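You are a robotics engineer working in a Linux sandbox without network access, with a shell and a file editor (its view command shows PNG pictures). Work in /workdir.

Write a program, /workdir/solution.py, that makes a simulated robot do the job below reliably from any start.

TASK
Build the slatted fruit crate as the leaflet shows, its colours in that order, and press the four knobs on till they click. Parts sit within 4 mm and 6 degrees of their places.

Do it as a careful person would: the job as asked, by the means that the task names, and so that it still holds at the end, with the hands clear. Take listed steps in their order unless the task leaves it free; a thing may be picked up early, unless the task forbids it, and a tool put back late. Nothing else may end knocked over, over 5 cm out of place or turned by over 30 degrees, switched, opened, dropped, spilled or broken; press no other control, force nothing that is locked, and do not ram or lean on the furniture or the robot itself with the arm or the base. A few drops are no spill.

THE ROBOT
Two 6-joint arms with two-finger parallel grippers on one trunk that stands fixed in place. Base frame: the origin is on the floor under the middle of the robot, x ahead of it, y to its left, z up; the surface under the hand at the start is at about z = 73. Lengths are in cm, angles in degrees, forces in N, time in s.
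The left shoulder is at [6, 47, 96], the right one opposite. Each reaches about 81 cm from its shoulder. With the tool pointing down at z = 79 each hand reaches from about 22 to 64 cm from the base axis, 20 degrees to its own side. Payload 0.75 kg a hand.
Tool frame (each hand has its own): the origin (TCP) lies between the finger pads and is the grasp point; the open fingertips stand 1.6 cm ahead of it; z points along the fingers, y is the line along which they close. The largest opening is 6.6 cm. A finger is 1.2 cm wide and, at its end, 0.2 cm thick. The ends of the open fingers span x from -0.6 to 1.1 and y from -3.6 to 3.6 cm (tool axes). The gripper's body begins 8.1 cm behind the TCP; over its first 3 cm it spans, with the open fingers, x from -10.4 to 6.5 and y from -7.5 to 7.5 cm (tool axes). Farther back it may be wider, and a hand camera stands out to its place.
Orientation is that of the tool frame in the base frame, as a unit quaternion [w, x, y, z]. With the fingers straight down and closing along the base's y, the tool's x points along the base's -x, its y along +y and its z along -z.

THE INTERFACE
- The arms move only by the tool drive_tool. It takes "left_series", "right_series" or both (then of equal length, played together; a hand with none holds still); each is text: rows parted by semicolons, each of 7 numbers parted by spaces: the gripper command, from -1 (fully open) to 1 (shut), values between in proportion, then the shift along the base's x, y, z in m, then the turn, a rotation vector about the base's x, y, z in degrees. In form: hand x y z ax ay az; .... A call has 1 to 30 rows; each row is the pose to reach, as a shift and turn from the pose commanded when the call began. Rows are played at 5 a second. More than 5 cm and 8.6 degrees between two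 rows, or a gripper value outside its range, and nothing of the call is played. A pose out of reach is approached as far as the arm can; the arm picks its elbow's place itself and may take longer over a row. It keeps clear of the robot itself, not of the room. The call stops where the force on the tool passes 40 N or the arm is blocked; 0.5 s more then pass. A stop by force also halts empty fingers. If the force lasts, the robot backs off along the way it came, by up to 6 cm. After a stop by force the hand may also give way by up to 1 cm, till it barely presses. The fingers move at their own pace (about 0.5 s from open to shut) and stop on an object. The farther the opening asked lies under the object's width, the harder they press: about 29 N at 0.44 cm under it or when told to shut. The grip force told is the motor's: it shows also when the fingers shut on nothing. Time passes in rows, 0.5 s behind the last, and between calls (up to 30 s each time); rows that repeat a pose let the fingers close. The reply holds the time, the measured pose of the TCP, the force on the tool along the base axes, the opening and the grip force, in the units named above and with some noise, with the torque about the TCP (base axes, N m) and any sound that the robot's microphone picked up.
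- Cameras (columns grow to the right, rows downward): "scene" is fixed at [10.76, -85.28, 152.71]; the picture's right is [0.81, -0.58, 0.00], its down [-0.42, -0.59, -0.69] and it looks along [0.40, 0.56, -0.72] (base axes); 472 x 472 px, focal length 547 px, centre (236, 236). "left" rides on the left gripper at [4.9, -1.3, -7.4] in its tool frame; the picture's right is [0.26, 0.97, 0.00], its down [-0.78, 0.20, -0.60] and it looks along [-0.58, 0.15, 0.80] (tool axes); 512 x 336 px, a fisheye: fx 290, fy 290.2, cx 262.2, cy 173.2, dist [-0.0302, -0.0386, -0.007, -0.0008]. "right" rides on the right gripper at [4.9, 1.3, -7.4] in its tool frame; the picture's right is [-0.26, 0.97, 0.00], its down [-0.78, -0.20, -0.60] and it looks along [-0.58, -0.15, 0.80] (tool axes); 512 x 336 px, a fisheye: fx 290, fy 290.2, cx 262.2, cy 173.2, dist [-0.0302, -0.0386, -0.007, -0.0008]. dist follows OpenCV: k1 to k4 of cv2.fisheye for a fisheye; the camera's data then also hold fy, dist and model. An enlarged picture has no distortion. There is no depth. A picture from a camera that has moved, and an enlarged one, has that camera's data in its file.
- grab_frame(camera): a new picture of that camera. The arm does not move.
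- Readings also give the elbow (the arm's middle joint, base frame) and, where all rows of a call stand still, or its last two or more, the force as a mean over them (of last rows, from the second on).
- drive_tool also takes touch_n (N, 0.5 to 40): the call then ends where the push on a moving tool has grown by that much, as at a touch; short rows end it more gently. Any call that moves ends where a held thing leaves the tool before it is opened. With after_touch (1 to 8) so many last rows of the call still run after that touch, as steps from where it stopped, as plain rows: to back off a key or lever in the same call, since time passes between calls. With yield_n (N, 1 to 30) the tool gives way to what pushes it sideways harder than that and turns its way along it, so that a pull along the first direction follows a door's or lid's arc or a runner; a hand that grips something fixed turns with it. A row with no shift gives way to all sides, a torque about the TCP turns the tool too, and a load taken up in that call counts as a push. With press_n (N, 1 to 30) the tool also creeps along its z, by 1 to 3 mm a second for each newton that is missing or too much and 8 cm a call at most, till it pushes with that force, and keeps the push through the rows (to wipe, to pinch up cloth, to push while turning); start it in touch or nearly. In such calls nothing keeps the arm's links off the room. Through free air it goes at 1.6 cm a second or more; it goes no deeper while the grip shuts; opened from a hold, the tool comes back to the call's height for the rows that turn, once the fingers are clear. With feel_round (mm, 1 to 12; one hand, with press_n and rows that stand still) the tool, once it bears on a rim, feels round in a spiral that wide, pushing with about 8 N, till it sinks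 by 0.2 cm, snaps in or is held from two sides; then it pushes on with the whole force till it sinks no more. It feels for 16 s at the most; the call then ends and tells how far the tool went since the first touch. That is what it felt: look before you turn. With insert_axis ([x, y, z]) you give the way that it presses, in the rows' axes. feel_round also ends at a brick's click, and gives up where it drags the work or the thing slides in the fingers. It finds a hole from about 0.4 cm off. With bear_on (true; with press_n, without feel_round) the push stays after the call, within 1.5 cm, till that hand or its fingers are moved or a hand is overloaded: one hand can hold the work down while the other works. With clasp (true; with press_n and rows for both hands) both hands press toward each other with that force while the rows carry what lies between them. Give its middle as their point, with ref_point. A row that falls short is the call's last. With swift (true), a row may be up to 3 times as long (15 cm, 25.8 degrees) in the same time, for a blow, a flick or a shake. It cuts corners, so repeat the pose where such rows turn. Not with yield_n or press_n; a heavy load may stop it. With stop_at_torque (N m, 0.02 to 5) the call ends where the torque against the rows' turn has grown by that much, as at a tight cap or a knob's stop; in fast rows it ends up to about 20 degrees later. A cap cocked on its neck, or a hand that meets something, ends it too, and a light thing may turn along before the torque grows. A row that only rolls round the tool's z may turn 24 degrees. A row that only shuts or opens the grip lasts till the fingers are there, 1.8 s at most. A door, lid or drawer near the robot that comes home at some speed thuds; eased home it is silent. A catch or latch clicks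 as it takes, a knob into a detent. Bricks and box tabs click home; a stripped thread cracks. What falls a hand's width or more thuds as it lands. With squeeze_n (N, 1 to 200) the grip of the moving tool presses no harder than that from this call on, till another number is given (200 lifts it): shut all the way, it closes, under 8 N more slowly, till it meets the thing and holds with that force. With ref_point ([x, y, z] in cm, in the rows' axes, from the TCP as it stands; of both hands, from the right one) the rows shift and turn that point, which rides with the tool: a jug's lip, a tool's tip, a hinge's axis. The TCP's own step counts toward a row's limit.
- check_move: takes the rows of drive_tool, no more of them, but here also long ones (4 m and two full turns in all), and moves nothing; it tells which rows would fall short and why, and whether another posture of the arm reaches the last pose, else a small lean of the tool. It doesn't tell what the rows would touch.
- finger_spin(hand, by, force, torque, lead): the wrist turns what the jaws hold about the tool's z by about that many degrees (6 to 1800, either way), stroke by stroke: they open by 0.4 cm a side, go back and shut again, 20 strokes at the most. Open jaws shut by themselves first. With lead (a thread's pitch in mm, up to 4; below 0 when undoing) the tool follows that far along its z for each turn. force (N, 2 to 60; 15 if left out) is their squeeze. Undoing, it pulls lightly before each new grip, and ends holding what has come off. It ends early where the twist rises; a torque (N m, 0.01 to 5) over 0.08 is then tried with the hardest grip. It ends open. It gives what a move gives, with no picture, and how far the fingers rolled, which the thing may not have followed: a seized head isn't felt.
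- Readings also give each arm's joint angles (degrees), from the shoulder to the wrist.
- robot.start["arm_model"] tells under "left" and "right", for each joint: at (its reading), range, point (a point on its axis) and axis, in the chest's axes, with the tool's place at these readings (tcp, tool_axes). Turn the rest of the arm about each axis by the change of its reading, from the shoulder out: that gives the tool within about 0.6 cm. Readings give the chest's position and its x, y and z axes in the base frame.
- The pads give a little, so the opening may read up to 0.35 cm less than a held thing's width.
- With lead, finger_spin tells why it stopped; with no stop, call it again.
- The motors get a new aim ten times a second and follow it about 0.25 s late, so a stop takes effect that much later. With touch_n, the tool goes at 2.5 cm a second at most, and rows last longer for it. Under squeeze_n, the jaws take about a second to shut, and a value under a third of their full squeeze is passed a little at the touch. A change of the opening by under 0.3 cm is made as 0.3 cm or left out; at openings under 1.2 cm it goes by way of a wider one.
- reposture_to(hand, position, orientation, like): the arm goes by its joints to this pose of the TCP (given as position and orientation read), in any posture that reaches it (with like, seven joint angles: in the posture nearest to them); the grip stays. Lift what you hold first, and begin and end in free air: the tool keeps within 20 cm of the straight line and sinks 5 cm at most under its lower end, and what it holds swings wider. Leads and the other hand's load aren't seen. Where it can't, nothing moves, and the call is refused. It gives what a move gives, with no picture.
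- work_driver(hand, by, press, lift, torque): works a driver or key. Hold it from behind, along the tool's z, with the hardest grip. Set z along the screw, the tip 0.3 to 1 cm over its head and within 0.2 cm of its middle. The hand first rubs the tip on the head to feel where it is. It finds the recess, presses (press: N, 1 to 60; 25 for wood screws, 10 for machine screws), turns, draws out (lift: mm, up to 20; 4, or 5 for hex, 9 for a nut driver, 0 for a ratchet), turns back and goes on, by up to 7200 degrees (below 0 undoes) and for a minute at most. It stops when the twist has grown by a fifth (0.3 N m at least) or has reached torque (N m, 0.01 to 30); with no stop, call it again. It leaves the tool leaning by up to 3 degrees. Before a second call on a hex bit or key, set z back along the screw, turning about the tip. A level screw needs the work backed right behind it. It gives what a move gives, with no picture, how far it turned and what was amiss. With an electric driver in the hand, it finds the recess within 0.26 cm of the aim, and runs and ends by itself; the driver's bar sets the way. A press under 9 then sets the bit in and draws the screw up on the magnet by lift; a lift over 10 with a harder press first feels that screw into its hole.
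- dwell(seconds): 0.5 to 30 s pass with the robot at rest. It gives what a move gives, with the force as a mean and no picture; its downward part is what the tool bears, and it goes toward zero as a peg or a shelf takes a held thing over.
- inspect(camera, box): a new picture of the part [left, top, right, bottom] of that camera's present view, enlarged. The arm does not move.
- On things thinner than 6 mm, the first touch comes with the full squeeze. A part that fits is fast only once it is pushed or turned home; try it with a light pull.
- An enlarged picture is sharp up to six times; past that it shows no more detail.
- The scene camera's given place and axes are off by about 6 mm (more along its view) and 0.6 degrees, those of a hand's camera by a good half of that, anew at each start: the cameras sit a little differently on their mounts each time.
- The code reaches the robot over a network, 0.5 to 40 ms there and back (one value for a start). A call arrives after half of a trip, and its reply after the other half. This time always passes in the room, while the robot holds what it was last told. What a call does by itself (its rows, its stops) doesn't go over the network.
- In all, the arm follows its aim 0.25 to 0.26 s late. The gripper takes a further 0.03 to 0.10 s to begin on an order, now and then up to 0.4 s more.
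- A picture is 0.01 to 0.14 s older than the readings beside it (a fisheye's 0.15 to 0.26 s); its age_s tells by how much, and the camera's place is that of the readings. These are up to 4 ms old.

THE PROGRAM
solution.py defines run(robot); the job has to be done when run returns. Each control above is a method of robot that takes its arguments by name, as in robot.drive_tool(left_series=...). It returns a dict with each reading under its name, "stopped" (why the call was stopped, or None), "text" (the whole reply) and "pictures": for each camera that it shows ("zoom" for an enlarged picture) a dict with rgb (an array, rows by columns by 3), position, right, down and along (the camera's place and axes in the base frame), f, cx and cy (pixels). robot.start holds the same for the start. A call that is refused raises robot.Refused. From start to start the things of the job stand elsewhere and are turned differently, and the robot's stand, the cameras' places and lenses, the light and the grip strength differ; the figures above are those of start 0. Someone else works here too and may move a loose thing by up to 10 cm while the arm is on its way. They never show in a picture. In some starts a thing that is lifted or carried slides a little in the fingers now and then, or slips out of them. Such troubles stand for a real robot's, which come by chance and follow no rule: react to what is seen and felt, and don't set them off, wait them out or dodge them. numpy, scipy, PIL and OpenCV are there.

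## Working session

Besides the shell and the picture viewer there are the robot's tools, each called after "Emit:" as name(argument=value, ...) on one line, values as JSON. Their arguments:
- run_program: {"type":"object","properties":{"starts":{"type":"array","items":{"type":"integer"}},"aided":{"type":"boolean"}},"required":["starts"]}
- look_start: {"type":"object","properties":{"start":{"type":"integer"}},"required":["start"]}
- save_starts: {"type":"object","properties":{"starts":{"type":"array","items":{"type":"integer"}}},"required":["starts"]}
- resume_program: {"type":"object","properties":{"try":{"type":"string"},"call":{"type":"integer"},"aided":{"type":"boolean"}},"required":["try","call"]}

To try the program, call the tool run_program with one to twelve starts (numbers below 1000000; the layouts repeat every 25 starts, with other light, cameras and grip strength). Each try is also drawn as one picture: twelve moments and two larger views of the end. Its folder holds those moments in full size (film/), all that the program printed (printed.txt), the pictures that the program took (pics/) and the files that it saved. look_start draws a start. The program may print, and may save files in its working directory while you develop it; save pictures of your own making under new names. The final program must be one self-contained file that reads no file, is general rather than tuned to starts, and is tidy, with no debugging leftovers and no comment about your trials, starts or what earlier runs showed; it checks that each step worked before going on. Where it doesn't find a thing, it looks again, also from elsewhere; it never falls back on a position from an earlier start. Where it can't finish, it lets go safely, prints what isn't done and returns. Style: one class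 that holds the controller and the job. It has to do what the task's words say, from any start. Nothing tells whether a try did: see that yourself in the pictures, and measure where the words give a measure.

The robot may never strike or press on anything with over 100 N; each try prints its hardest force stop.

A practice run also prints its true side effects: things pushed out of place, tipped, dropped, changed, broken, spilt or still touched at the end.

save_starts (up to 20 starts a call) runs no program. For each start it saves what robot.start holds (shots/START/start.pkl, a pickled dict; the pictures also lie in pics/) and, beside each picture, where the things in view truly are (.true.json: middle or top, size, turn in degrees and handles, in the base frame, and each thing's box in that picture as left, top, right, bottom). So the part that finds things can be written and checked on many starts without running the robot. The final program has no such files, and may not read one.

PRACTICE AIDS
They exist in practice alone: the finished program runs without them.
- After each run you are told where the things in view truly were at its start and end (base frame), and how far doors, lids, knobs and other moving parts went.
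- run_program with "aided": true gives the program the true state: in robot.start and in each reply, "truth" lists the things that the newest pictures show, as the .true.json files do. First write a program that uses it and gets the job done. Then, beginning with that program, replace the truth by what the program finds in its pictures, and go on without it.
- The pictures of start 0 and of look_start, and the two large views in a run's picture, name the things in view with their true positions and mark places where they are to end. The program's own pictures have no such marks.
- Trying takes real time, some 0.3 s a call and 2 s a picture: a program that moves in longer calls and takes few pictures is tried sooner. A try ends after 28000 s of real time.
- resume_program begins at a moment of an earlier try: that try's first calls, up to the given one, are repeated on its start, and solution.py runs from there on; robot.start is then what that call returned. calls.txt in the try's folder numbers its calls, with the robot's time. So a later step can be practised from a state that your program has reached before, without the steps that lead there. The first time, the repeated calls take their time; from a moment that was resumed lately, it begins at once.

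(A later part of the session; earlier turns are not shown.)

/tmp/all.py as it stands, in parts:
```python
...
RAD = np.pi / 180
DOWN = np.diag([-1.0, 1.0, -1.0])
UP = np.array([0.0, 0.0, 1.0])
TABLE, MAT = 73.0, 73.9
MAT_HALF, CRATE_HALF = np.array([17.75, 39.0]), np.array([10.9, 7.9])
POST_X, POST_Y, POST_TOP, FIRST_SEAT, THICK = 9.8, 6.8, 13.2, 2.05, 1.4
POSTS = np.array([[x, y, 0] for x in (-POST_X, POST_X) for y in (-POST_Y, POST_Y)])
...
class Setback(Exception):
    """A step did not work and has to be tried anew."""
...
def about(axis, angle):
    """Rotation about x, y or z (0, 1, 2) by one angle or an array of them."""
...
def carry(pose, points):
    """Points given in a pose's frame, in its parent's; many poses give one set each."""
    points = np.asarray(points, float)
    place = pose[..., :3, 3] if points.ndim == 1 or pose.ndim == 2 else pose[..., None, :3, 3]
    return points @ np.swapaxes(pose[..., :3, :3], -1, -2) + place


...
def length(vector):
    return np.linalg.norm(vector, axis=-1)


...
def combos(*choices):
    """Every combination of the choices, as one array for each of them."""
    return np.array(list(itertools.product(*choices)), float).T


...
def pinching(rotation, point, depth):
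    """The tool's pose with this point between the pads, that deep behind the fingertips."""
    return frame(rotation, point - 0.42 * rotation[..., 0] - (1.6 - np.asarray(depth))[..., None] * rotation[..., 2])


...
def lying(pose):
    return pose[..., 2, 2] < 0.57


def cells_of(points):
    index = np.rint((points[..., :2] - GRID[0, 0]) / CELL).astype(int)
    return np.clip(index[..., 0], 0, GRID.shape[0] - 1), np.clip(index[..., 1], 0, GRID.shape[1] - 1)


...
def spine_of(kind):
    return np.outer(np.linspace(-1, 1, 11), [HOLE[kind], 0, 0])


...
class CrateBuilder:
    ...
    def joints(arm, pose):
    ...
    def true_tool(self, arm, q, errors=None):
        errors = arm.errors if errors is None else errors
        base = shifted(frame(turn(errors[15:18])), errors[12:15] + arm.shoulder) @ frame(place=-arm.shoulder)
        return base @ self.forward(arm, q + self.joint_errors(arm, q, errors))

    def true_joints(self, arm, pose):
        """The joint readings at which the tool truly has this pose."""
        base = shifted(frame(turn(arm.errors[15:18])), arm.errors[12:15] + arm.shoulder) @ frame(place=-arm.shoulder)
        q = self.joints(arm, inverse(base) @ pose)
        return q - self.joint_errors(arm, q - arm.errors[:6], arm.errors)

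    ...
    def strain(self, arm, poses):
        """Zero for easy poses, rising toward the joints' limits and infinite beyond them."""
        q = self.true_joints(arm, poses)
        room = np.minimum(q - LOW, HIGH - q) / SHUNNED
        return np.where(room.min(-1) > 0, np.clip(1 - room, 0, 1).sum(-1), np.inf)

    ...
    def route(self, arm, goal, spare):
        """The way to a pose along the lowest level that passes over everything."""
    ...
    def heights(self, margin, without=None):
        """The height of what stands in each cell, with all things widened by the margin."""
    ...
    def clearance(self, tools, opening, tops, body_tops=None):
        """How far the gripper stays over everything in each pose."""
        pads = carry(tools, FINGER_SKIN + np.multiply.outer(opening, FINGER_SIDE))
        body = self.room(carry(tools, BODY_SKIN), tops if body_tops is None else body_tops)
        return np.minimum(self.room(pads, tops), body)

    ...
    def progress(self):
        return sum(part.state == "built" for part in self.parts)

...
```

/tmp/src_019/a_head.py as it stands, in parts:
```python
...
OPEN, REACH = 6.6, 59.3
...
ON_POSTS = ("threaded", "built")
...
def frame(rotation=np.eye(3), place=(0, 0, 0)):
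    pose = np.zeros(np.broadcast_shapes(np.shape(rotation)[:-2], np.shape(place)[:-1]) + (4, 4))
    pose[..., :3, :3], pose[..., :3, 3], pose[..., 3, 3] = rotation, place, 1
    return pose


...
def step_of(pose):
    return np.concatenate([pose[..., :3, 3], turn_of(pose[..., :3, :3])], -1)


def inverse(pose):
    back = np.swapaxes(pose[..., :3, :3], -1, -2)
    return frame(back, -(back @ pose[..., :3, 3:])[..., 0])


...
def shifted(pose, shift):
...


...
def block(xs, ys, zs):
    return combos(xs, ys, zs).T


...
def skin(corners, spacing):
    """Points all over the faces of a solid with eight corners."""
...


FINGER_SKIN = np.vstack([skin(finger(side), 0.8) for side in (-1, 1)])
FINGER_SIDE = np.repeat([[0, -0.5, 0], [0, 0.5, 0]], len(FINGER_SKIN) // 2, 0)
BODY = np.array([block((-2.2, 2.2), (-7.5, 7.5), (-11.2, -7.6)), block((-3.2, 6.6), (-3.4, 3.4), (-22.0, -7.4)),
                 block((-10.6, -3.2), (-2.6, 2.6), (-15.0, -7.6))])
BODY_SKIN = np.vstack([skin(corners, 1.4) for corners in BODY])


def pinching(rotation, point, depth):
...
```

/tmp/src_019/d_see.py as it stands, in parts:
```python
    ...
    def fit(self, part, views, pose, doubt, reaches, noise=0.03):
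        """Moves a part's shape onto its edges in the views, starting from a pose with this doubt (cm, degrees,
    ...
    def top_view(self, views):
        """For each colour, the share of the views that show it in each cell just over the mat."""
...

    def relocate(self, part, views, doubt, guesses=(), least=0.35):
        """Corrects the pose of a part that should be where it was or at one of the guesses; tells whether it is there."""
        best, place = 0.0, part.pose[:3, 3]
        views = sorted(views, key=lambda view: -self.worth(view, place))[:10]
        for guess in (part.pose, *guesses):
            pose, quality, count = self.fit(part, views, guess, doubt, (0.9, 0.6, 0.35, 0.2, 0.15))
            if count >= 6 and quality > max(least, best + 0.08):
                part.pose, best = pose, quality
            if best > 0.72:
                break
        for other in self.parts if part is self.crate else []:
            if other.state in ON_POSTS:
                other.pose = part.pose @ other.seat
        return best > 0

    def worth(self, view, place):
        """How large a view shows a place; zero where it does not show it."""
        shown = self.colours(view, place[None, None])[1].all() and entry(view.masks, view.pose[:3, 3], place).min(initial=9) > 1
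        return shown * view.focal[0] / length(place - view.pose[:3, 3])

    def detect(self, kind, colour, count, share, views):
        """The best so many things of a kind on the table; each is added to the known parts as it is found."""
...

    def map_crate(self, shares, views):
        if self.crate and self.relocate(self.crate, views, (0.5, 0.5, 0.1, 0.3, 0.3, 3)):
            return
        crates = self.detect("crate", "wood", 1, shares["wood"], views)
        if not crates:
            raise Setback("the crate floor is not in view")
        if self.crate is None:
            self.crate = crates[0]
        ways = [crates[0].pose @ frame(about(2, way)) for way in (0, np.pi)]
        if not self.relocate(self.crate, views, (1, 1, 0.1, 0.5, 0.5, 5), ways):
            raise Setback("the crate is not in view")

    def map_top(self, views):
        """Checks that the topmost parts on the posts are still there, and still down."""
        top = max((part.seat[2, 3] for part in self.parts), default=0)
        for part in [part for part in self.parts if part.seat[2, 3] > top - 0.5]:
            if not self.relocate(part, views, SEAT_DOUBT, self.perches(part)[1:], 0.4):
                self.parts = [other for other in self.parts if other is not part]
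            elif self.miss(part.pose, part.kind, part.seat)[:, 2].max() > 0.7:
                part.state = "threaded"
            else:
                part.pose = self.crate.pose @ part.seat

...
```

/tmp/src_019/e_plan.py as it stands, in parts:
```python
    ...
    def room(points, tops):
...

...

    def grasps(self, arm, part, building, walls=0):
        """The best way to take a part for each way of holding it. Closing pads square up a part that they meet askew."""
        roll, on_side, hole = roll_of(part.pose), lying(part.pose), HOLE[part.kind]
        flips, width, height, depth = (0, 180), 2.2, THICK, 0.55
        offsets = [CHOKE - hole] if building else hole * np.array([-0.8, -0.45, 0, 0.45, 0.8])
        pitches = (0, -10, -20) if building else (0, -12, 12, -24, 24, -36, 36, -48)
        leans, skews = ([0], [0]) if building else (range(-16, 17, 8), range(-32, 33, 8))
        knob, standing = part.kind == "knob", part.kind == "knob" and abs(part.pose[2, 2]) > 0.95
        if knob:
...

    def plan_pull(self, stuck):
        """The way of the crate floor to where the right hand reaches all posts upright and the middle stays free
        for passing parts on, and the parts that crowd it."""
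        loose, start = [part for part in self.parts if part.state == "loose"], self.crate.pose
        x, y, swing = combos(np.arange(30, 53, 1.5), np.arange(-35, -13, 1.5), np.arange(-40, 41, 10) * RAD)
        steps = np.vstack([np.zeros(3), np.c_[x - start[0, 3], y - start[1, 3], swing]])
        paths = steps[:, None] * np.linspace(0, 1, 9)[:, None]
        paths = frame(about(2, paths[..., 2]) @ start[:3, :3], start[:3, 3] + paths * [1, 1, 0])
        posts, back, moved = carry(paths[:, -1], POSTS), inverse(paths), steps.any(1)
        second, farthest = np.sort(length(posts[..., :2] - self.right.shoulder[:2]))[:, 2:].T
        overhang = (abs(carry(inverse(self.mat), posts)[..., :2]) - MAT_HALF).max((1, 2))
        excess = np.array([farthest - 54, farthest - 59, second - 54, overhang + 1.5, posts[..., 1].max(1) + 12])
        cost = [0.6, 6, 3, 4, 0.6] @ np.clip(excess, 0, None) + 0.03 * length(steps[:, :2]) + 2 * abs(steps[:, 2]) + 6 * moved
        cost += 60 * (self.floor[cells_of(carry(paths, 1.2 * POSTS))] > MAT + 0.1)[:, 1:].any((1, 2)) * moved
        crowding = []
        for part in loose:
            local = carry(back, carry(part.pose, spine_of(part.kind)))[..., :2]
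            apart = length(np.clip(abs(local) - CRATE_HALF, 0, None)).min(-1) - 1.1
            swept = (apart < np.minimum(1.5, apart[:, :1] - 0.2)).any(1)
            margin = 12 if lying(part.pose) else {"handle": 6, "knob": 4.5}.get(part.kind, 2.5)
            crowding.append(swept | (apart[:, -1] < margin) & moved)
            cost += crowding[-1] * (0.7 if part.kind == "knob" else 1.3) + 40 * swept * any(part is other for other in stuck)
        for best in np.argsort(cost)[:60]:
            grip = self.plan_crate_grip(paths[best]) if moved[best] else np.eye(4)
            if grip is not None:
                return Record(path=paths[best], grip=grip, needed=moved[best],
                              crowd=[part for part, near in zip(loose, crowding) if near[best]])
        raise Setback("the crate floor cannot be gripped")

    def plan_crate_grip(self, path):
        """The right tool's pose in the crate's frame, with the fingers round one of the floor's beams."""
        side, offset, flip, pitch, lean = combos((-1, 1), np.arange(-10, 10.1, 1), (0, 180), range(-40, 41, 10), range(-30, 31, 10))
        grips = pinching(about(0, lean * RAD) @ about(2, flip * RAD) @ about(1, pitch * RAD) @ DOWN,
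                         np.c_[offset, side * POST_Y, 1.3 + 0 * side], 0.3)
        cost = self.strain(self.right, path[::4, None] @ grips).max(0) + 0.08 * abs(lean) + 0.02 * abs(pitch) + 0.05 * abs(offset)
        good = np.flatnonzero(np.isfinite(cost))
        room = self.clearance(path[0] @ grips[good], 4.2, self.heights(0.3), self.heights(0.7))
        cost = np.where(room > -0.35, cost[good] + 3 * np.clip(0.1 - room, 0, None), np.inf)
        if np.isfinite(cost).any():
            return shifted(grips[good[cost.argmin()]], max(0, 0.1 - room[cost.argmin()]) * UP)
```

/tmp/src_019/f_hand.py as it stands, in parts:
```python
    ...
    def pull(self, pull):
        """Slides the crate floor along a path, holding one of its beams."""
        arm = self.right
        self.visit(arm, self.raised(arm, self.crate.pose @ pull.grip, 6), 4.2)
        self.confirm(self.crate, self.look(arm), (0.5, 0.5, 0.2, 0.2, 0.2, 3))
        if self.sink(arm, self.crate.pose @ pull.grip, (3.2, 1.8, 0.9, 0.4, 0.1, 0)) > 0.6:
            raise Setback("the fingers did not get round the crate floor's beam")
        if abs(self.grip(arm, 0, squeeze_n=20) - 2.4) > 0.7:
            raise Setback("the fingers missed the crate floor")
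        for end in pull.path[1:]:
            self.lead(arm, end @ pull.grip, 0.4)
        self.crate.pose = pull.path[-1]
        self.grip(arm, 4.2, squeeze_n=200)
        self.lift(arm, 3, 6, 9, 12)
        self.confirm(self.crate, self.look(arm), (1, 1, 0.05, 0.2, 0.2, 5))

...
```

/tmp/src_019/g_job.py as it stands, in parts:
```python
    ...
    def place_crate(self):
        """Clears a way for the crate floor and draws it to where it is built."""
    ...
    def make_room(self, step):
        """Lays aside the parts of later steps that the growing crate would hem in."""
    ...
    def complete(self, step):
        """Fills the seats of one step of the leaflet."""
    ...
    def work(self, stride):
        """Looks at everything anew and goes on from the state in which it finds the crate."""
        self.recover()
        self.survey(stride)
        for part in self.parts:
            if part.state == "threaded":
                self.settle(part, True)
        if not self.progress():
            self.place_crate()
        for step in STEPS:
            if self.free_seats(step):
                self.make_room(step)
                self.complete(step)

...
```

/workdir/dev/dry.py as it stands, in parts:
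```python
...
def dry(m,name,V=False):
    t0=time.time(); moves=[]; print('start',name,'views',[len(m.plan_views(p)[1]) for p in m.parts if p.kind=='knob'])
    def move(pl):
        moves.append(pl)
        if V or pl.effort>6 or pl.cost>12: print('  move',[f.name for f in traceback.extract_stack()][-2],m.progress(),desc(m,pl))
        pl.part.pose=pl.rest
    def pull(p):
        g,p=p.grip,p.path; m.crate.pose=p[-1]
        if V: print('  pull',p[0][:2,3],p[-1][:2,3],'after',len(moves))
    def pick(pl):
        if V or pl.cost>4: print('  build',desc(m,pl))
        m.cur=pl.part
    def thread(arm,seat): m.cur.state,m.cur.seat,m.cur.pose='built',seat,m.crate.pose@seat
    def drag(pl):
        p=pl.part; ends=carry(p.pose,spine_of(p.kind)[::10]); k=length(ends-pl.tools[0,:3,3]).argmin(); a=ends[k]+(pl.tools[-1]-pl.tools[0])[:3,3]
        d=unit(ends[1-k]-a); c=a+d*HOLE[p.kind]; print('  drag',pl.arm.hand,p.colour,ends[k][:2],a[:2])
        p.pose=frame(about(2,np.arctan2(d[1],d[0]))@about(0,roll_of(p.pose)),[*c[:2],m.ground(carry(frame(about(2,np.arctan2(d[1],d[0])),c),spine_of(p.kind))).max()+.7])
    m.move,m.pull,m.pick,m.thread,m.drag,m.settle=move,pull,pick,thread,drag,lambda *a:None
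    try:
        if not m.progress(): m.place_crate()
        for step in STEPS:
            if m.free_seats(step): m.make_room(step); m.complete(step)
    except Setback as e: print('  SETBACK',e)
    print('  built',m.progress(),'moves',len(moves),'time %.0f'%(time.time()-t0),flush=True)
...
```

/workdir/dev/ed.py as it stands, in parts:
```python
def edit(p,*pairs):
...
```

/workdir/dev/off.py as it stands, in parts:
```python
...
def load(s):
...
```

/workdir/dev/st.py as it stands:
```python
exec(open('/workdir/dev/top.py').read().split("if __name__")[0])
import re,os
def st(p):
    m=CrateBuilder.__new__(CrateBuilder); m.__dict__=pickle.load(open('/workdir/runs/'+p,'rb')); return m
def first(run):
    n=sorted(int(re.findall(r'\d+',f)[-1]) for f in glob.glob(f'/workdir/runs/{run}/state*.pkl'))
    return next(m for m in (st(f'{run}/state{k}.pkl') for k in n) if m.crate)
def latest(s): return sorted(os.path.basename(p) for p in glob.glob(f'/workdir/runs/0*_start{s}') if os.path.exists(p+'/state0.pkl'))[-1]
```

```bash
cd /workdir; cat > /tmp/a.py <<'E'
exec(open('dev/st.py').read())
m=st('019_start21/state242.pkl')
np.set_printoptions(precision=2,suppress=True,linewidth=160)
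a=m.right
F=pickle.load(open('runs/019_start21/fits.pkl','rb'))
t0=F[9]['views'][0].tool; t1=F[10]['views'][0].tool
print(t0,t1)
m.tool=lambda arm:t0
a.opening=4.9
way=m.route(a,t1,2)
P=carry(m.crate.pose,POSTS+POST_TOP*UP)
qs=m.true_joints(a,np.array([t0,*way]))
for q0,q1 in zip(qs[:-1],qs[1:]):
  for q in np.linspace(q0,q1,max(2,int(abs(q1-q0).max()/RAD/8)))[1:]:
    t=m.true_tool(a,q)
    base=about(2,q[0]); elbow=a.shoulder+a.links[0]*(base@about(1,q[1]+a.crook))[:,2]
    wrist=t[:3,3]-a.links[2]*t[:3,2]; d=wrist-elbow
    ds=[length(p-(elbow+np.clip((p-elbow)@d/(d@d),0,1)*d)) for p in P]
    print(t[:3,3],'wrist',wrist,'fore %.1f'%min(ds),'hand %.1f'%m.clearance(t,4.9,m.heights(0.3)),(q/RAD).round())
E
OMP_NUM_THREADS=1 timeout 100 python3 /tmp/a.py; grep -l "SETBACK" runs/01[6-9]*/log.txt | xargs grep -H "SETBACK" | cut -c1-170 | head -60
```

```text
[[ -0.04  -1.     0.01  36.82]
 [ -0.94   0.04   0.35 -19.39]
 [ -0.35   0.    -0.94  88.8 ]
 [  0.     0.     0.     1.  ]] [[-0.1  -0.98  0.16 59.6 ]
 [-0.55  0.19  0.82 -9.49]
 [-0.83 -0.   -0.56 81.19]
 [ 0.    0.    0.    1.  ]]
[ 36.82 -19.39  93.  ] wrist [ 36.58 -26.32 111.74] fore 25.0 hand 16.6 [ 35.   8. 108.  17.  54. -63.]
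[ 41.36 -16.14  93.33] wrist [ 41.   -25.28 111.09] fore 25.0 hand 16.8 [ 33.  16.  98.  25.  54. -67.]
[ 46.02 -13.46  93.47] wrist [ 45.28 -24.71 109.97] fore 24.2 hand 17.0 [ 31.  24.  88.  33.  54. -71.]
[ 50.71 -11.42  93.45] wrist [ 49.34 -24.61 108.4 ] fore 22.3 hand 15.7 [ 29.  32.  78.  40.  53. -75.]
[ 55.28 -10.09  93.28] wrist [ 53.08 -24.97 106.44] fore 20.5 hand 7.3 [ 26.  39.  68.  48.  53. -79.]
[59.6  -9.49 93.  ] wrist [ 56.43 -25.78 104.13] fore 18.7 hand 17.4 [ 24.  47.  59.  56.  53. -83.]
[59.6  -9.49 89.06] wrist [ 56.43 -25.78 100.19] fore 15.2 hand 13.4 [ 24.  50.  61.  59.  51. -89.]
[59.6  -9.49 85.12] wrist [ 56.43 -25.78  96.25] fore 11.9 hand 9.5 [ 24.  54.  61.  63.  49. -94.]
[59.6  -9.49 81.19] wrist [ 56.43 -25.78  92.32] fore 8.8 hand 5.6 [ 24.  58.  61.  66.  48. -99.]
runs/018_start11/log.txt:[113] SETBACK the wood short part is not where it should be confirm<pick<move<place_crate<work<build<main<run<<module><_run_code<_
runs/018_start11/log.txt:[1053] SETBACK the right arm stopped in row 4 (right hand): the held thing left the tool; the commanded pose is now the measured one play<lead<li
runs/018_start11/log.txt:[1396] SETBACK the teal handle part is not where it should be confirm<pick<move<complete<work<build<main<run<<module><_run_code<_run
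runs/018_start12/log.txt:[111] SETBACK the fingers missed the red knob part pick<move<place_crate<work<build<main<run<<module><_run_code<_run_modu
runs/018_start12/log.txt:[363] SETBACK the fingers missed the blue long part pick<move<complete<work<build<main<run<<module><_run_code<_run_module_
runs/018_start12/log.txt:[1202] SETBACK no red knob part can be reached complete<work<build<main<run<<module><_run_code<_run_module_as_main
runs/018_start12/log.txt:[1254] SETBACK no red knob part can be reached complete<work<build<main<run<<module><_run_code<_run_module_as_main
runs/018_start12/log.txt:[1340] SETBACK no red knob part can be reached complete<work<build<main<run<<module><_run_code<_run_module_as_main
runs/018_start12/log.txt:[1426] SETBACK no red knob part can be reached complete<work<build<main<run<<module><_run_code<_run_module_as_main
runs/018_start12/log.txt:[1512] SETBACK no red knob part can be reached complete<work<build<main<run<<module><_run_code<_run_module_as_main
runs/018_start12/log.txt:[1598] SETBACK no red knob part can be reached complete<work<build<main<run<<module><_run_code<_run_module_as_main
runs/018_start12/log.txt:[1684] SETBACK no red knob part can be reached complete<work<build<main<run<<module><_run_code<_run_module_as_main
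runs/018_start12/log.txt:[1770] SETBACK no red knob part can be reached complete<work<build<main<run<<module><_run_code<_run_module_as_main
runs/018_start12/log.txt:[1856] SETBACK no red knob part can be reached complete<work<build<main<run<<module><_run_code<_run_module_as_main
runs/018_start12/log.txt:[1942] SETBACK no red knob part can be reached complete<work<build<main<run<<module><_run_code<_run_module_as_main
runs/018_start13/log.txt:[114] SETBACK the red knob part is not where it should be confirm<pick<move<place_crate<work<build<main<run<<module><_run_code<_
runs/018_start14/log.txt:[549] SETBACK the right arm stopped in row 4 (right hand): the held thing left the tool; the commanded pose is now the measured one play<lead<lif
runs/018_start15/log.txt:[419] SETBACK the blue long part is not where it should be confirm<pick<move<complete<work<build<main<run<<module><_run_code<_run
runs/018_start15/log.txt:[603] SETBACK the fingers missed the blue long part pick<move<complete<work<build<main<run<<module><_run_code<_run_module_
runs/018_start15/log.txt:[1652] SETBACK no red knob part can be reached complete<work<build<main<run<<module><_run_code<_run_module_as_main
runs/018_start15/log.txt:[1704] SETBACK no red knob part can be reached complete<work<build<main<run<<module><_run_code<_run_module_as_main
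runs/018_start15/log.txt:[1790] SETBACK no red knob part can be reached complete<work<build<main<run<<module><_run_code<_run_module_as_main
runs/018_start15/log.txt:[1876] SETBACK no red knob part can be reached complete<work<build<main<run<<module><_run_code<_run_module_as_main
runs/018_start15/log.txt:[1962] SETBACK no red knob part can be reached complete<work<build<main<run<<module><_run_code<_run_module_as_main
runs/018_start15/log.txt:[2048] SETBACK no red knob part can be reached complete<work<build<main<run<<module><_run_code<_run_module_as_main
runs/018_start15/log.txt:[2134] SETBACK no red knob part can be reached complete<work<build<main<run<<module><_run_code<_run_module_as_main
runs/018_start15/log.txt:[2220] SETBACK no red knob part can be reached complete<work<build<main<run<<module><_run_code<_run_module_as_main
runs/018_start15/log.txt:[2306] SETBACK no red knob part can be reached complete<work<build<main<run<<module><_run_code<_run_module_as_main
runs/018_start15/log.txt:[2392] SETBACK no red knob part can be reached complete<work<build<main<run<<module><_run_code<_run_module_as_main
runs/018_start16/log.txt:[139] SETBACK the red knob part is not where it should be confirm<pick<move<place_crate<work<build<main<run<<module><_run_code<_
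runs/018_start18/log.txt:[99] SETBACK the fingers missed the red knob part pick<move<place_crate<work<build<main<run<<module><_run_code<_run_modu
runs/018_start19/log.txt:[131] SETBACK the wood short part is not where it should be confirm<pick<move<place_crate<work<build<main<run<<module><_run_code<_
runs/018_start19/log.txt:[1092] SETBACK the red knob part does not go onto the posts thread<complete<work<build<main<run<<module><_run_code<_run_module_as_
runs/018_start19/log.txt:[1317] SETBACK the red knob part does not go onto the posts thread<complete<work<build<main<run<<module><_run_code<_run_module_as_
runs/018_start19/log.txt:[1444] SETBACK the red knob part is not where it should be confirm<check_hold<engage<thread<complete<work<build<main<run<<module>
runs/018_start19/log.txt:[1625] SETBACK the red knob part does not go onto the posts thread<complete<work<build<main<run<<module><_run_code<_run_module_as_
runs/018_start19/log.txt:[1767] SETBACK the red knob part is not where it should be confirm<pick<complete<work<build<main<run<<module><_run_code<_run_modu
runs/018_start20/log.txt:[911] SETBACK the red knob part does not go onto the posts thread<complete<work<build<main<run<<module><_run_code<_run_module_as_
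runs/018_start20/log.txt:[1177] SETBACK the red knob part does not go onto the posts thread<complete<work<build<main<run<<module><_run_code<_run_module_as_
runs/018_start21/log.txt:[287] SETBACK the blue long part is not where it should be confirm<pick<complete<work<build<main<run<<module><_run_code<_run_modu
runs/018_start21/log.txt:[339] SETBACK the crate is not in view map_crate<survey<work<build<main<run<<module><_run_code<_run_module_as
runs/018_start21/log.txt:[425] SETBACK the crate is not in view map_crate<survey<work<build<main<run<<module><_run_code<_run_module_as
runs/018_start21/log.txt:[639] SETBACK the blue long part does not go onto the posts thread<complete<work<build<main<run<<module><_run_code<_run_module_as_
runs/018_start21/log.txt:[753] SETBACK the blue long part is not where it should be confirm<pick<move<make_room<work<build<main<run<<module><_run_code<_ru
runs/018_start21/log.txt:[869] SETBACK the blue long part cannot be laid down as it is held move<make_room<work<build<main<run<<module><_run_code<_run_module_as_m
runs/018_start21/log.txt:[983] SETBACK the blue long part is not where it should be confirm<pick<move<make_room<work<build<main<run<<module><_run_code<_ru
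runs/018_start21/log.txt:[1089] SETBACK the blue long part is not where it should be confirm<pick<move<make_room<work<build<main<run<<module><_run_code<_ru
runs/018_start21/log.txt:[1237] SETBACK the blue long part is not where it should be confirm<pick<move<complete<work<build<main<run<<module><_run_code<_run
runs/018_start21/log.txt:[1392] SETBACK the blue long part does not go onto the posts thread<complete<work<build<main<run<<module><_run_code<_run_module_as_
runs/018_start21/log.txt:[1564] SETBACK the blue long part does not go onto the posts thread<complete<work<build<main<run<<module><_run_code<_run_module_as_
runs/018_start21/log.txt:[1740] SETBACK the blue long part does not go onto the posts thread<complete<work<build<main<run<<module><_run_code<_run_module_as_
runs/018_start21/log.txt:[1911] SETBACK the blue long part does not go onto the posts thread<complete<work<build<main<run<<module><_run_code<_run_module_as_
runs/018_start21/log.txt:[2085] SETBACK the blue long part does not go onto the posts thread<complete<work<build<main<run<<module><_run_code<_run_module_as_
runs/018_start21/log.txt:[2282] SETBACK the blue long part does not go onto the posts thread<complete<work<build<main<run<<module><_run_code<_run_module_as_
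runs/018_start21/log.txt:[2458] SETBACK the blue long part does not go onto the posts thread<complete<work<build<main<run<<module><_run_code<_run_module_as_
runs/018_start21/log.txt:[2636] SETBACK the blue long part does not go onto the posts thread<complete<work<build<main<run<<module><_run_code<_run_module_as_
runs/018_start21/log.txt:[2830] SETBACK the blue long part does not go onto the posts thread<complete<work<build<main<run<<module><_run_code<_run_module_as_
runs/019_start19/log.txt:[318] SETBACK the right arm stopped in row 4 (right hand): the held thing left the tool; the commanded pose is now the measured one play<lead<lif
runs/019_start19/log.txt:[684] SETBACK the right arm stopped in row 4 (right hand): the held thing left the tool; the commanded pose is now the measured one play<lead<lif
runs/019_start21/log.txt:[242] SETBACK the right arm stopped in row 1 (right hand): the arm was blocked; the commanded pose is now the measured one play<lead<sink<pick<mo
```

```bash
cd /workdir; grep -n "clearance(" src/*.py | cut -c1-170; cat dev/m1.py; cat dev/top.py | head -30; awk 'length>120{print FILENAME":"FNR": "length}' src/[a-p]_*.py
```

```text
src/c_move.py:47:            room = self.clearance(path, max(arm.opening, 2.4), tops)
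src/e_plan.py:18:    def clearance(self, tools, opening, tops, body_tops=None):
src/e_plan.py:65:        room = self.clearance(tools[good], opening[good], *tops)
src/e_plan.py:118:            drop[good] = np.clip(0.1 - self.clearance(ends[:, good], grasps.width + 1.2, tops).min(0), 0, None)
src/e_plan.py:147:                ready[part_of] = np.where(self.clearance(tools[part_of], 3.8, tops) > 0, strain[part_of], np.inf)
src/e_plan.py:201:            cost[hidden | (self.clearance(tools, OPEN, tops) < 2)] = np.inf
src/e_plan.py:215:        room = self.clearance(shifted(tools, 0.5 * UP), 0.0, self.heights(0.4, part))
src/e_plan.py:235:            good = good[self.clearance(tools[:, good], 0.0, self.heights(0.6, part)).min(0) > 0.1]
src/e_plan.py:277:        room = self.clearance(path[0] @ grips[good], 4.2, self.heights(0.3), self.heights(0.7))
src/f_hand.py:107:        self.put(arm, shifted(tool, max(0.1, 0.2 - self.clearance(tool, plan.width + 1.2, self.heights(0))) * UP))
src/f_hand.py:198:        lowest = max(0.15, 0.2 - self.clearance(goal, 3.6, self.heights(0.6, part)))
def main(m):
    m.build()
exec(open('/workdir/dev/off.py').read())
COL=dict(wood=(200,160,90),blue=(60,60,220),yellow=(240,220,0),pink=(230,60,160),teal=(0,150,130),red=(230,0,0))
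def topmap(m,k=5,title=''):
    im=np.full((int(78*k),int(134*k),3),40,np.uint8)
    P=lambda p: np.int32(np.stack([(52-np.asarray(p)[...,1])*k,(92-np.asarray(p)[...,0])*k],-1))
    t=cv2.resize(np.uint8(m.table[::-1,::-1]),(im.shape[1],im.shape[0]),interpolation=cv2.INTER_NEAREST); im[t>0]=(110,140,170)
    cv2.fillConvexPoly(im,cv2.convexHull(P(carry(m.mat,block(*(np.array([-1,1])*h for h in MAT_HALF),[0])))),(235,235,235))
    im[cv2.resize(m.floor[::-1,::-1],(im.shape[1],im.shape[0]))>75]=(90,40,40)
    for p in [m.crate]+m.parts: cv2.fillConvexPoly(im,cv2.convexHull(P(carry(p.pose,SHAPES[p.kind].corners))),COL[p.colour])
    for a in (m.left,m.right):
        for r in (50,57): cv2.circle(im,tuple(P(a.shoulder)),r*k,(0,0,0),1)
    cv2.putText(im,title,(5,20),0,.7,(255,255,255),2)
    return im
if __name__=='__main__':
    ims=[]
    for s in sys.argv[1:]:
        d,views,st=pickle.load(open(f'/tmp/map{s}.pkl','rb')); m=CrateBuilder.__new__(CrateBuilder); m.__dict__=d
        ims.append(topmap(m,title=s))
    cv2.imwrite('/tmp/m.png',np.vstack([np.hstack(ims[i:i+2]) for i in range(0,len(ims),2)])[...,::-1])
src/a_head.py:323: 121
src/d_see.py:147: 121
src/d_see.py:210: 126
src/d_see.py:211: 131
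src/d_see.py:233: 124
src/d_see.py:254: 122
src/d_see.py:377: 145
src/d_see.py:380: 124
src/d_see.py:394: 127
src/d_see.py:407: 122
src/d_see.py:423: 128
src/d_see.py:429: 128
src/d_see.py:445: 122
src/d_see.py:495: 121
src/e_plan.py:25: 121
src/e_plan.py:104: 122
src/e_plan.py:114: 121
src/e_plan.py:136: 122
src/e_plan.py:145: 126
src/e_plan.py:174: 121
src/e_plan.py:196: 122
src/e_plan.py:253: 126
src/e_plan.py:262: 125
src/e_plan.py:272: 132
src/e_plan.py:275: 130
src/f_hand.py:68: 126
src/f_hand.py:196: 122
src/g_job.py:60: 126
```

```bash
cd /workdir; sed -n 228,262p src/d_see.py; cat dev/off.py; ls runs/01[89]*/views*.pkl | wc -l; grep -H " survey " runs/01[4-9]*/log.txt | awk '{print $1,$2,$NF}' | awk '$NF>0' | awk -F'[:/ ]' '{k=$2" "$NF; if(!(k in s)){s[k]=1; print}}'
```

```text
        return Record(place=place[keep], across=across[keep], shift=shift[keep], scale=scale[keep],
                      spread=np.hypot(0.5 / scale[keep], noise), strength=strength[keep], outline=outline[keep])

    def fit(self, part, views, pose, doubt, reaches, noise=0.03):
        """Moves a part's shape onto its edges in the views, starting from a pose with this doubt (cm, degrees,
        along it, across and up). Returns the pose, the share of its outline that agrees, and how much of it was in view."""
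        members = [(part, np.eye(4), noise + 0.03 * (part.kind == "knob"))]
        if part is self.crate:
            members += [(other, other.seat, noise + 0.05) for other in self.parts if other.state == "built"]
        others, prior = [self.solids(member, pose[:3, 3]) for member, _, _ in members], pose
        level = np.kron(np.eye(2), about(0, roll_of(pose)))
        stiffness = level.T / (np.array(doubt) * [1, 1, 1, RAD, RAD, RAD]) ** 2 @ level
        for reach in reaches:
            found = [self.edge_shifts(member, pose @ seat, view, reach, around, play)
                     for (member, seat, play), around in zip(members, others) for view in views]
            found = [edges for edges in found if edges and len(edges.place)]
            if not found:
                return prior, 0.0, 0
            place, across, shift, scale, spread, strength, outline = (
                np.concatenate([getattr(edges, name) for edges in found])
                for name in ("place", "across", "shift", "scale", "spread", "strength", "outline"))
            share = np.concatenate([np.full(len(edges.place), min(1, 30 / len(edges.place))) for edges in found])
            normal, lever = across @ pose[:3, :3], carry(inverse(pose), place)
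            rows, step = np.c_[normal, np.cross(lever, normal)], np.zeros(6)
            drift = step_of(inverse(prior) @ pose)
            for blur in (reach / 2, reach / 4, reach / 8, reach / 8):
                weight = strength * share / spread ** 2 / (1 + ((rows @ step - shift) / np.hypot(spread, blur)) ** 2) ** 2
                step = np.linalg.solve(rows.T * weight @ rows + stiffness, rows.T * weight @ shift - stiffness @ drift)
            pose = pose @ step_frame(step)
        agrees = strength * np.exp(-((rows @ step - shift) / (2 * spread)) ** 2)
        weights = outline * np.minimum(scale, 25) * unit(normal[:, :2]).T ** 2
        return pose, float(np.prod((weights @ agrees + 5) / (weights.sum(1) + 20)) ** 0.5), int(outline.sum())

    def red_outline(self, view, place):
        """The outline of the knob-sized red patch nearest to a place, if there is one, and the pixels of a cm there."""
import sys,pickle,types,time,glob
exec(compile(''.join(open(f).read() for f in sorted(glob.glob('/workdir/src/[a-p]_*.py'))),'/tmp/all.py','exec'))
open('/tmp/all.py','w').write(''.join(open(f).read() for f in sorted(glob.glob('/workdir/src/[a-p]_*.py'))))
np.set_printoptions(precision=2,suppress=True,linewidth=200)
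def load(s):
    st,out=pickle.load(open(f'/workdir/runs/009_start{s}/survey.pkl','rb'))
    m=CrateBuilder(types.SimpleNamespace(start=st)); arms=dict(left=m.left,right=m.right)
    views=[m.new_view(o['pic'],arms.get(o['cam'])) for o in out[:-1]]
    return m,views,st
def draw(m,view,things,z=2,poses=None):
    im=cv2.resize(view.rgb,None,fx=z,fy=z,interpolation=cv2.INTER_CUBIC)
    for i,p in enumerate(things):
        e=m.edge_shifts(p,p.pose if poses is None else poses[i],view,0.25,m.solids(p,p.pose[:3,3]),.03)
        if e is None: continue
        for a,b,s,o in zip(pixels(view,e.place),pixels(view,e.place+e.across*e.shift[:,None]),e.strength,e.outline):
            cv2.circle(im,tuple(np.int32((a+.5)*z-.5)),1,(0,255,0) if o else (0,255,255),-1)
            if s>.3: cv2.circle(im,tuple(np.int32((b+.5)*z-.5)),0,(255,0,0),-1)
    return im
def truth_of(p,truth):
    nm={'crate':'crate floor','knob':'crate knob','handle':'handle slat','short':'short slat'}.get(p.kind,f'long {p.colour} slat')
    c=p.pose[:3,3]+p.pose[:3,2]*{'crate':6.6,'handle':1.7}.get(p.kind,0)
    T=[t for t in truth if t['name']==nm]
    if not T: return None,None
    t=min(T,key=lambda t:length(c-t['centre'])); return t,c-t['centre']
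85
runs/014_start2/log.txt:[767 t772] 10
runs/014_start9/log.txt:[1145 t1399] 3
runs/014_start9/log.txt:[1452 t1721] 8
runs/015_start0/log.txt:[492 t575] 1
runs/015_start1/log.txt:[352 t402] 2
runs/015_start1/log.txt:[749 t798] 9
runs/015_start10/log.txt:[1165 t1158] 17
runs/015_start11/log.txt:[693 t696] 7
runs/015_start11/log.txt:[1037 t1032] 13
runs/015_start4/log.txt:[1085 t1106] 9
runs/015_start5/log.txt:[823 t917] 7
runs/015_start5/log.txt:[1014 t1140] 9
runs/015_start5/log.txt:[1357 t1511] 13
runs/015_start6/log.txt:[437 t527] 2
runs/015_start6/log.txt:[1321 t1367] 17
runs/015_start7/log.txt:[436 t451] 5
runs/017_start1/log.txt:[750 t796] 9
runs/018_start11/log.txt:[1107 t1112] 13
runs/018_start12/log.txt:[430 t510] 3
runs/018_start12/log.txt:[1254 t1346] 17
runs/018_start14/log.txt:[603 t639] 5
runs/018_start15/log.txt:[470 t528] 2
runs/018_start15/log.txt:[592 t676] 3
runs/018_start15/log.txt:[1704 t1935] 17
runs/018_start19/log.txt:[1170 t1212] 16
runs/018_start19/log.txt:[1393 t1440] 17
runs/018_start20/log.txt:[979 t979] 14
runs/018_start20/log.txt:[1249 t1251] 16
runs/018_start21/log.txt:[528 t660] 2
runs/018_start21/log.txt:[1306 t1754] 3
runs/019_start12/log.txt:[515 t605] 3
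runs/019_start15/log.txt:[701 t838] 3
runs/019_start19/log.txt:[789 t937] 5
```

```bash
cd /workdir; cat > /tmp/e.py <<'E'
exec(open('dev/ed.py').read())
edit('src/a_head.py',('''BODY_SKIN = np.vstack([skin(corners, 1.4) for corners in BODY])
''','''BODY_SKIN = np.vstack([skin(corners, 1.4) for corners in BODY])
FOREARM_UNDERSIDE = block([3.5], np.linspace(-3.5, 3.5, 6), np.arange(-21, 3, 1.4))
'''))
edit('src/e_plan.py',(('    def clearance(','    def grasps('),'''    def clearance(self, arm, tools, opening, tops, body_tops=None):
        """How far the gripper and the forearm stay over everything in each pose."""
        q = self.joints(arm, tools)
        wrists = frame(about(2, q[..., 0]) @ about(1, q[..., 1] + q[..., 2]), carry(tools, -arm.links[2] * UP))
        pads = carry(tools, FINGER_SKIN + np.multiply.outer(opening, FINGER_SIDE))
        body = np.concatenate([carry(tools, BODY_SKIN), carry(wrists, FOREARM_UNDERSIDE)], -2)
        return np.minimum(self.room(pads, tops), self.room(body, tops if body_tops is None else body_tops))

'''),
('self.clearance(tools[good], opening','self.clearance(arm, tools[good], opening'),
('self.clearance(ends[:, good]','self.clearance(arm, ends[:, good]'),
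('self.clearance(tools[part_of]','self.clearance(self.right, tools[part_of]'),
('self.clearance(tools, OPEN','self.clearance(arm, tools, OPEN'),
('self.clearance(shifted(tools, 0.5','self.clearance(self.right, shifted(tools, 0.5'),
('self.clearance(tools[:, good]','self.clearance(arm, tools[:, good]'),
('self.clearance(path[0] @','self.clearance(self.right, path[0] @'))
edit('src/c_move.py',('self.clearance(path,','self.clearance(arm, path,'))
edit('src/f_hand.py',('self.clearance(tool, plan','self.clearance(arm, tool, plan'),('self.clearance(goal,','self.clearance(arm, goal,'))
edit('src/d_see.py',(('    def relocate(','    def worth('),'''    def set_pose(self, thing, pose):
        """Notes where a thing is; what sits on the crate's posts goes along with it."""
        thing.pose = pose
        for part in self.parts if thing is self.crate else []:
            if part.state in ON_POSTS:
                part.pose = pose @ part.seat

    def relocate(self, part, views, doubt, guesses=(), least=0.35):
        """Corrects the pose of a part that is where it was or at one of the guesses; tells whether it is there."""
        best, found = 0.0, part.pose
        views = sorted(views, key=lambda view: -self.worth(view, part.pose[:3, 3]))[:10]
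        for guess in (part.pose, *guesses):
            self.set_pose(part, guess)
            pose, quality, count = self.fit(part, views, guess, doubt, (0.9, 0.6, 0.35, 0.2, 0.15))
            if count >= 6 and quality > max(least, best + 0.08):
                found, best = pose, quality
            if best > 0.72:
                break
        self.set_pose(part, found)
        return best > 0

'''))
E
python3 /tmp/e.py; cat > /tmp/a.py <<'E'
exec(open('dev/st.py').read())
import copy
rng=np.random.default_rng(int(sys.argv[1]))
def loadv(f):
    d,views=pickle.load(open(f,'rb')); m=CrateBuilder.__new__(CrateBuilder); m.__dict__=d; return m,views
fs=[]
for run,call in [('019_start21',343),('018_start15',470),('019_start12',515),('018_start14',603),('017_start1',750),('018_start11',1107),('018_start20',979),('018_start15',1704)]:
    n=max(k for k in (int(re.findall(r'\d+',f)[-1]) for f in glob.glob(f'runs/{run}/views*.pkl')) if k<=call)
    m,views=loadv(f'runs/{run}/views{n}.pkl')
    m.parts=[p for p in m.parts if p.state in ON_POSTS]
    shares=m.top_view(views); m.map_crate(shares,views); true=m.crate.pose.copy()
    q=m.fit(m.crate,sorted(views,key=lambda v:-m.worth(v,true[:3,3]))[:10],true,(0.5,0.5,0.1,0.3,0.3,3),(0.9,0.6,0.35,0.2,0.15))[1]
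    out=[]
    for d in (2,4.5,8):
        a=rng.uniform(0,6.3); off=frame(about(2,rng.uniform(-2,2)*d*RAD),[d*np.cos(a),d*np.sin(a),0])
        m.set_pose(m.crate,true@off); t0=time.time()
        try: m.map_crate(shares,views); e=step_of(inverse(true)@m.crate.pose); out.append('%.2f/%.0f (%.0fs)'%(length(e[:3]),e[5]/RAD,time.time()-t0))
        except Setback as x: out.append('none (%.0fs)'%(time.time()-t0))
    print(run,len(m.parts),'q %.2f'%q,out,flush=True)
E
OMP_NUM_THREADS=1 timeout 550 python3 /tmp/a.py 0 2>&1 | tail -20
```

```text
019_start21 0 q 0.81 ['0.01/-0 (3s)', '0.01/0 (2s)', '0.01/-0 (3s)']
018_start15 2 q 0.82 ['0.01/-0 (3s)', '0.01/-0 (3s)', '0.01/-0 (3s)']
019_start12 3 q 0.76 ['0.01/-0 (7s)', '0.02/0 (8s)', '0.01/-0 (8s)']
018_start14 5 q 0.80 ['0.01/0 (4s)', '0.01/0 (5s)', '0.01/-0 (5s)']
017_start1 9 q 0.76 ['0.00/-0 (6s)', 'none (7s)', '0.01/-0 (6s)']
018_start11 13 q 0.74 ['0.02/0 (8s)', '0.00/0 (8s)', '0.01/0 (14s)']
018_start20 14 q 0.76 ['0.02/-0 (16s)', '0.01/-0 (15s)', '0.02/-0 (17s)']
018_start15 17 q 0.71 ['0.01/-0 (19s)', '0.03/0 (16s)', 'none (10s)']
```

```bash
cd /workdir; cat > /tmp/e.py <<'E'
exec(open('dev/ed.py').read())
edit('src/d_see.py',(('    def map_crate(','    def map_top('),'''    def map_crate(self, shares, views):
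        """Finds the crate where it was last seen, or else anywhere on the table."""
        if self.crate and self.relocate(self.crate, views, (0.5, 0.5, 0.1, 0.3, 0.3, 3), least=0.6):
            return
        crates = self.detect("crate", "wood", 1, shares["wood"], views)
        self.crate = self.crate or next(iter(crates), None)
        ways = [crate.pose @ frame(about(2, way)) for crate in crates for way in (0, np.pi)]
        if not (self.crate and self.relocate(self.crate, views, (1, 1, 0.1, 0.5, 0.5, 5), ways)):
            raise Setback("the crate is not in view")

'''))
edit('src/e_plan.py',(('    def plan_pull(',None),'''    def plan_pull(self, stuck):
        """The way of the crate to where the right hand reaches all posts upright and the middle stays free for
        passing parts on, and the parts that crowd it; None if it had best stay."""
        loose, start = [part for part in self.parts if part.state == "loose"], self.crate.pose
        x, y, swing = combos(np.arange(30, 53, 1.5), np.arange(-35, -13, 1.5), np.arange(-40, 41, 10) * RAD)
        steps = np.vstack([np.zeros(3), np.c_[x - start[0, 3], y - start[1, 3], swing]])
        paths = steps[:, None] * np.linspace(0, 1, 9)[:, None]
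        paths = frame(about(2, paths[..., 2]) @ start[:3, :3], start[:3, 3] + paths * [1, 1, 0])
        posts, back, moved = carry(paths[:, -1], POSTS), inverse(paths), steps.any(1)
        second, farthest = np.sort(length(posts[..., :2] - self.right.shoulder[:2]))[:, 2:].T
        overhang = (abs(carry(inverse(self.mat), posts)[..., :2]) - MAT_HALF).max((1, 2))
        excess = np.array([farthest - 54, farthest - 59, second - 54, overhang + 1.5, posts[..., 1].max(1) + 12])
        cost = [0.6, 6, 3, 4, 0.6] @ np.clip(excess, 0, None) + 0.03 * length(steps[:, :2]) + 2 * abs(steps[:, 2])
        blocked = (self.floor[cells_of(carry(paths, 1.2 * POSTS))] > MAT + 0.1)[:, 1:].any((1, 2))
        cost += moved * (6 + 6 * (self.progress() > 0) + 60 * blocked)
        crowding = []
        for part in loose:
            local = carry(back, carry(part.pose, spine_of(part.kind)))[..., :2]
            apart = length(np.clip(abs(local) - CRATE_HALF, 0, None)).min(-1) - 1.1
            swept = (apart < np.minimum(1.5, apart[:, :1] - 0.2)).any(1)
            margin = 12 if lying(part.pose) else {"handle": 6, "knob": 4.5}.get(part.kind, 2.5)
            crowding.append(swept | (apart[:, -1] < margin) & moved)
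            cost += crowding[-1] * (0.7 if part.kind == "knob" else 1.3)
            cost += 40 * swept * any(part is other for other in stuck)
        for best in itertools.takewhile(lambda best: moved[best], np.argsort(cost)[:60]):
            grip = self.plan_crate_grip(paths[best])
            if grip is not None:
                crowd = [part for part, near in zip(loose, crowding) if near[best]]
                return Record(path=paths[best], grip=grip, crowd=crowd)

    def plan_crate_grip(self, path):
        """The right tool's pose in the crate's frame, with the fingers round the top of one of its long sides."""
        side, offset, flip, pitch, lean = combos((-1, 1), range(-10, 11), (0, 180), range(-40, 41, 10),
                                                 range(-30, 31, 10))
        height = np.full(len(side), 1.3)
        for seat in (part.seat for part in self.parts if (part.kind, part.state) == ("long", "built")):
            height = np.maximum(height, seat[2, 3] * (side * seat[1, 3] > 0))
        grips = pinching(about(0, lean * RAD) @ about(2, flip * RAD) @ about(1, pitch * RAD) @ DOWN,
                         np.c_[offset, side * POST_Y, height], 0.3)
        cost = self.strain(self.right, path[::4, None] @ grips).max(0)
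        cost += 0.08 * abs(lean) + 0.02 * abs(pitch) + 0.05 * abs(offset)
        good = np.flatnonzero(np.isfinite(cost))
        room = self.clearance(self.right, path[0] @ grips[good], 4.2, self.heights(0.3), self.heights(0.7))
        cost = np.where(room > -0.35, cost[good] + 3 * np.clip(0.1 - room, 0, None), np.inf)
        if np.isfinite(cost).any():
            return shifted(grips[good[cost.argmin()]], max(0, 0.1 - room[cost.argmin()]) * UP)

'''))
E
python3 /tmp/e.py; sed -n '/def plan_crate_grip/,$p' src/e_plan.py | tail -3; grep -n "needed\|crate floor" src/*.py
```

```text
        if np.isfinite(cost).any():
            return shifted(grips[good[cost.argmin()]], max(0, 0.1 - room[cost.argmin()]) * UP)

src/a_head.py:3:Both arms and the scene camera are calibrated on the slats' holes, the table is mapped, the crate floor is drawn
src/d_see.py:106:        """Sorts the sight lines to holes by the marks that they pass, adding marks as needed and dropping those
src/d_see.py:497:        needed = 2 * LEAFLET + 4 * [("knob", "red")]
src/d_see.py:498:        for kind, colour in dict.fromkeys(needed):
src/d_see.py:499:            count = needed.count((kind, colour)) - sum((part.kind, part.colour) == (kind, colour) for part in self.parts)
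src/f_hand.py:132:        """Slides the crate floor along a path, holding one of its beams."""
src/f_hand.py:137:            raise Setback("the fingers did not get round the crate floor's beam")
src/f_hand.py:139:            raise Setback("the fingers missed the crate floor")
src/g_job.py:4:        """Clears a way for the crate floor and draws it to where it is built."""
src/g_job.py:8:            if not pull.needed:
```

```bash
cd /workdir; cat > /tmp/e.py <<'E'
exec(open('dev/ed.py').read())
edit('src/f_hand.py',('"""Slides the crate floor along a path, holding one of its beams."""','"""Slides the crate along a path, holding it by one of its long sides."""'),
("the fingers did not get round the crate floor's beam","the fingers did not get round the crate's side"),
("the fingers missed the crate floor","the fingers missed the crate's side"),
("self.crate.pose = pull.path[-1]","self.set_pose(self.crate, pull.path[-1])"))
edit('src/g_job.py',("Clears a way for the crate floor and draws it to where it is built.","Clears a way for the crate and draws it to where it is built, unless it stands well already."),
("if not pull.needed:","if pull is None:"),
('''        if not self.progress():
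            self.place_crate()
''','''        self.place_crate()
'''))
edit('dev/dry.py',("m.crate.pose=p[-1]","m.set_pose(m.crate,p[-1])"),("if not m.progress(): m.place_crate()","m.place_crate()"),
("m.make_room(step); m.complete(step)","\n                if m.plan_pull([]): print('  WOULD PULL at',m.progress())\n                m.make_room(step); m.complete(step)"))
E
python3 /tmp/e.py; export OMP_NUM_THREADS=1; (timeout 560 python3 dev/dry.py 0 1 2 3 4 5 6 7 8 9 10 > /tmp/d1.txt 2>&1 &) ; timeout 560 python3 dev/dry.py 11 12 13 14 15 16 17 18 19 20 21 > /tmp/d2.txt 2>&1; sleep 15; cat /tmp/d1.txt /tmp/d2.txt | cut -c1-190
```

```text
start 0 views [3, 3, 3, 3]
  move place_crate 0 r knob/red from [ 26. -12.] roll 111 tilt  0 off  0.0 -> [ 38. -66.] roll  88 tilt 23 cost 20.4 effort 0.0
  built 18 moves 9 time 13
start 1 views [3, 3, 3, 3]
  built 18 moves 10 time 18
start 2 views [3, 3, 3, 3]
  built 18 moves 9 time 16
start 3 views [3, 3, 3, 3]
  move fetch 9 r short/wood from [ 65. -11.] roll  27 tilt 37 off -6.0 -> [ 56. -20.] roll   0 tilt 36 cost 6.3 effort 8.3
  built 18 moves 8 time 14
start 4 views [3, 3, 3, 3]
  move make_room 2 r short/wood from [ 70. -14.] roll  -1 tilt 39 off -7.0 -> [ 62. -59.] roll   0 tilt 36 cost 16.5 effort 11.1
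  built 18 moves 15 time 21
start 5 views [3, 3, 3, 3]
  move place_crate 0 r knob/red from [ 31. -11.] roll  88 tilt  0 off  0.0 -> [ 37. -64.] roll  88 tilt  0 cost 21.2 effort 0.0
  built 18 moves 16 time 26
start 6 views [3, 3, 3, 3]
  built 18 moves 9 time 19
start 7 views [3, 3, 3, 3]
  move fetch 3 l long/blue from [66.  6.] roll   0 tilt 37 off  8.6 -> [49. -0.] roll   0 tilt 36 cost 7.3 effort 7.3
  move fetch 9 r short/wood from [ 70. -36.] roll  -1 tilt 20 off  0.1 -> [ 61. -34.] roll   0 tilt 12 cost 4.8 effort 6.8
  built 18 moves 8 time 16
start 8 views [3, 3, 3, 3]
  built 18 moves 16 time 25
start 9 views [3, 3, 3, 3]
  built 18 moves 11 time 16
start 10 views [3, 3, 3, 3]
  built 18 moves 6 time 11
start 11 views [3, 3, 3, 3]
  move fetch 13 r handle/teal from [ 69. -54.] roll  97 tilt 14 off -6.8 -> [ 44. -47.] roll  97 tilt 14 cost 19.3 effort 1.9
  built 18 moves 12 time 19
start 12 views [3, 3, 3, 3]
  drag left blue [67.51 16.7 ] [60.93 19.1 ]
  move fetch 3 l long/blue from [63.  9.] roll   0 tilt 48 off -8.7 -> [60. -5.] roll   0 tilt 48 cost 17.0 effort 1.8
  built 18 moves 8 time 13
start 13 views [3, 3, 3, 3]
  built 18 moves 7 time 15
start 14 views [3, 3, 3, 3]
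  move fetch 9 r short/wood from [ 68. -15.] roll  -0 tilt 37 off -6.2 -> [48. -6.] roll   0 tilt 36 cost 5.7 effort 7.1
  built 18 moves 15 time 24
start 15 views [3, 3, 2, 3]
  drag left blue [70.37 21.91] [63.79 24.31]
  move fetch 3 l long/blue from [66. 15.] roll  -1 tilt 48 off -8.7 -> [ 56. -10.] roll   0 tilt 48 cost 16.3 effort 2.3
  built 18 moves 16 time 19
start 16 views [3, 3, 3, 3]
  built 18 moves 8 time 18
start 17 views [3, 3, 3, 3]
  built 18 moves 10 time 18
start 18 views [3, 3, 3, 3]
  built 18 moves 4 time 8
start 19 views [3, 3, 3, 3]
  move fetch 17 l knob/red from [24. 11.] roll  91 tilt 30 off  0.0 -> [ 28. -16.] roll  88 tilt 33 cost 18.1 effort 0.4
  built 18 moves 10 time 18
start 20 views [3, 3, 3, 3]
  move place_crate 0 r knob/red from [31. -8.] roll 180 tilt 50 off -0.0 -> [ 44. -50.] roll  88 tilt 42 cost 20.8 effort 0.8
  built 18 moves 12 time 16
start 21 views [3, 3, 3, 3]
  move fetch 3 l long/blue from [57. 12.] roll   0 tilt 24 off  8.0 -> [49. -4.] roll   0 tilt 24 cost 13.8 effort 1.1
  built 18 moves 8 time 18
```

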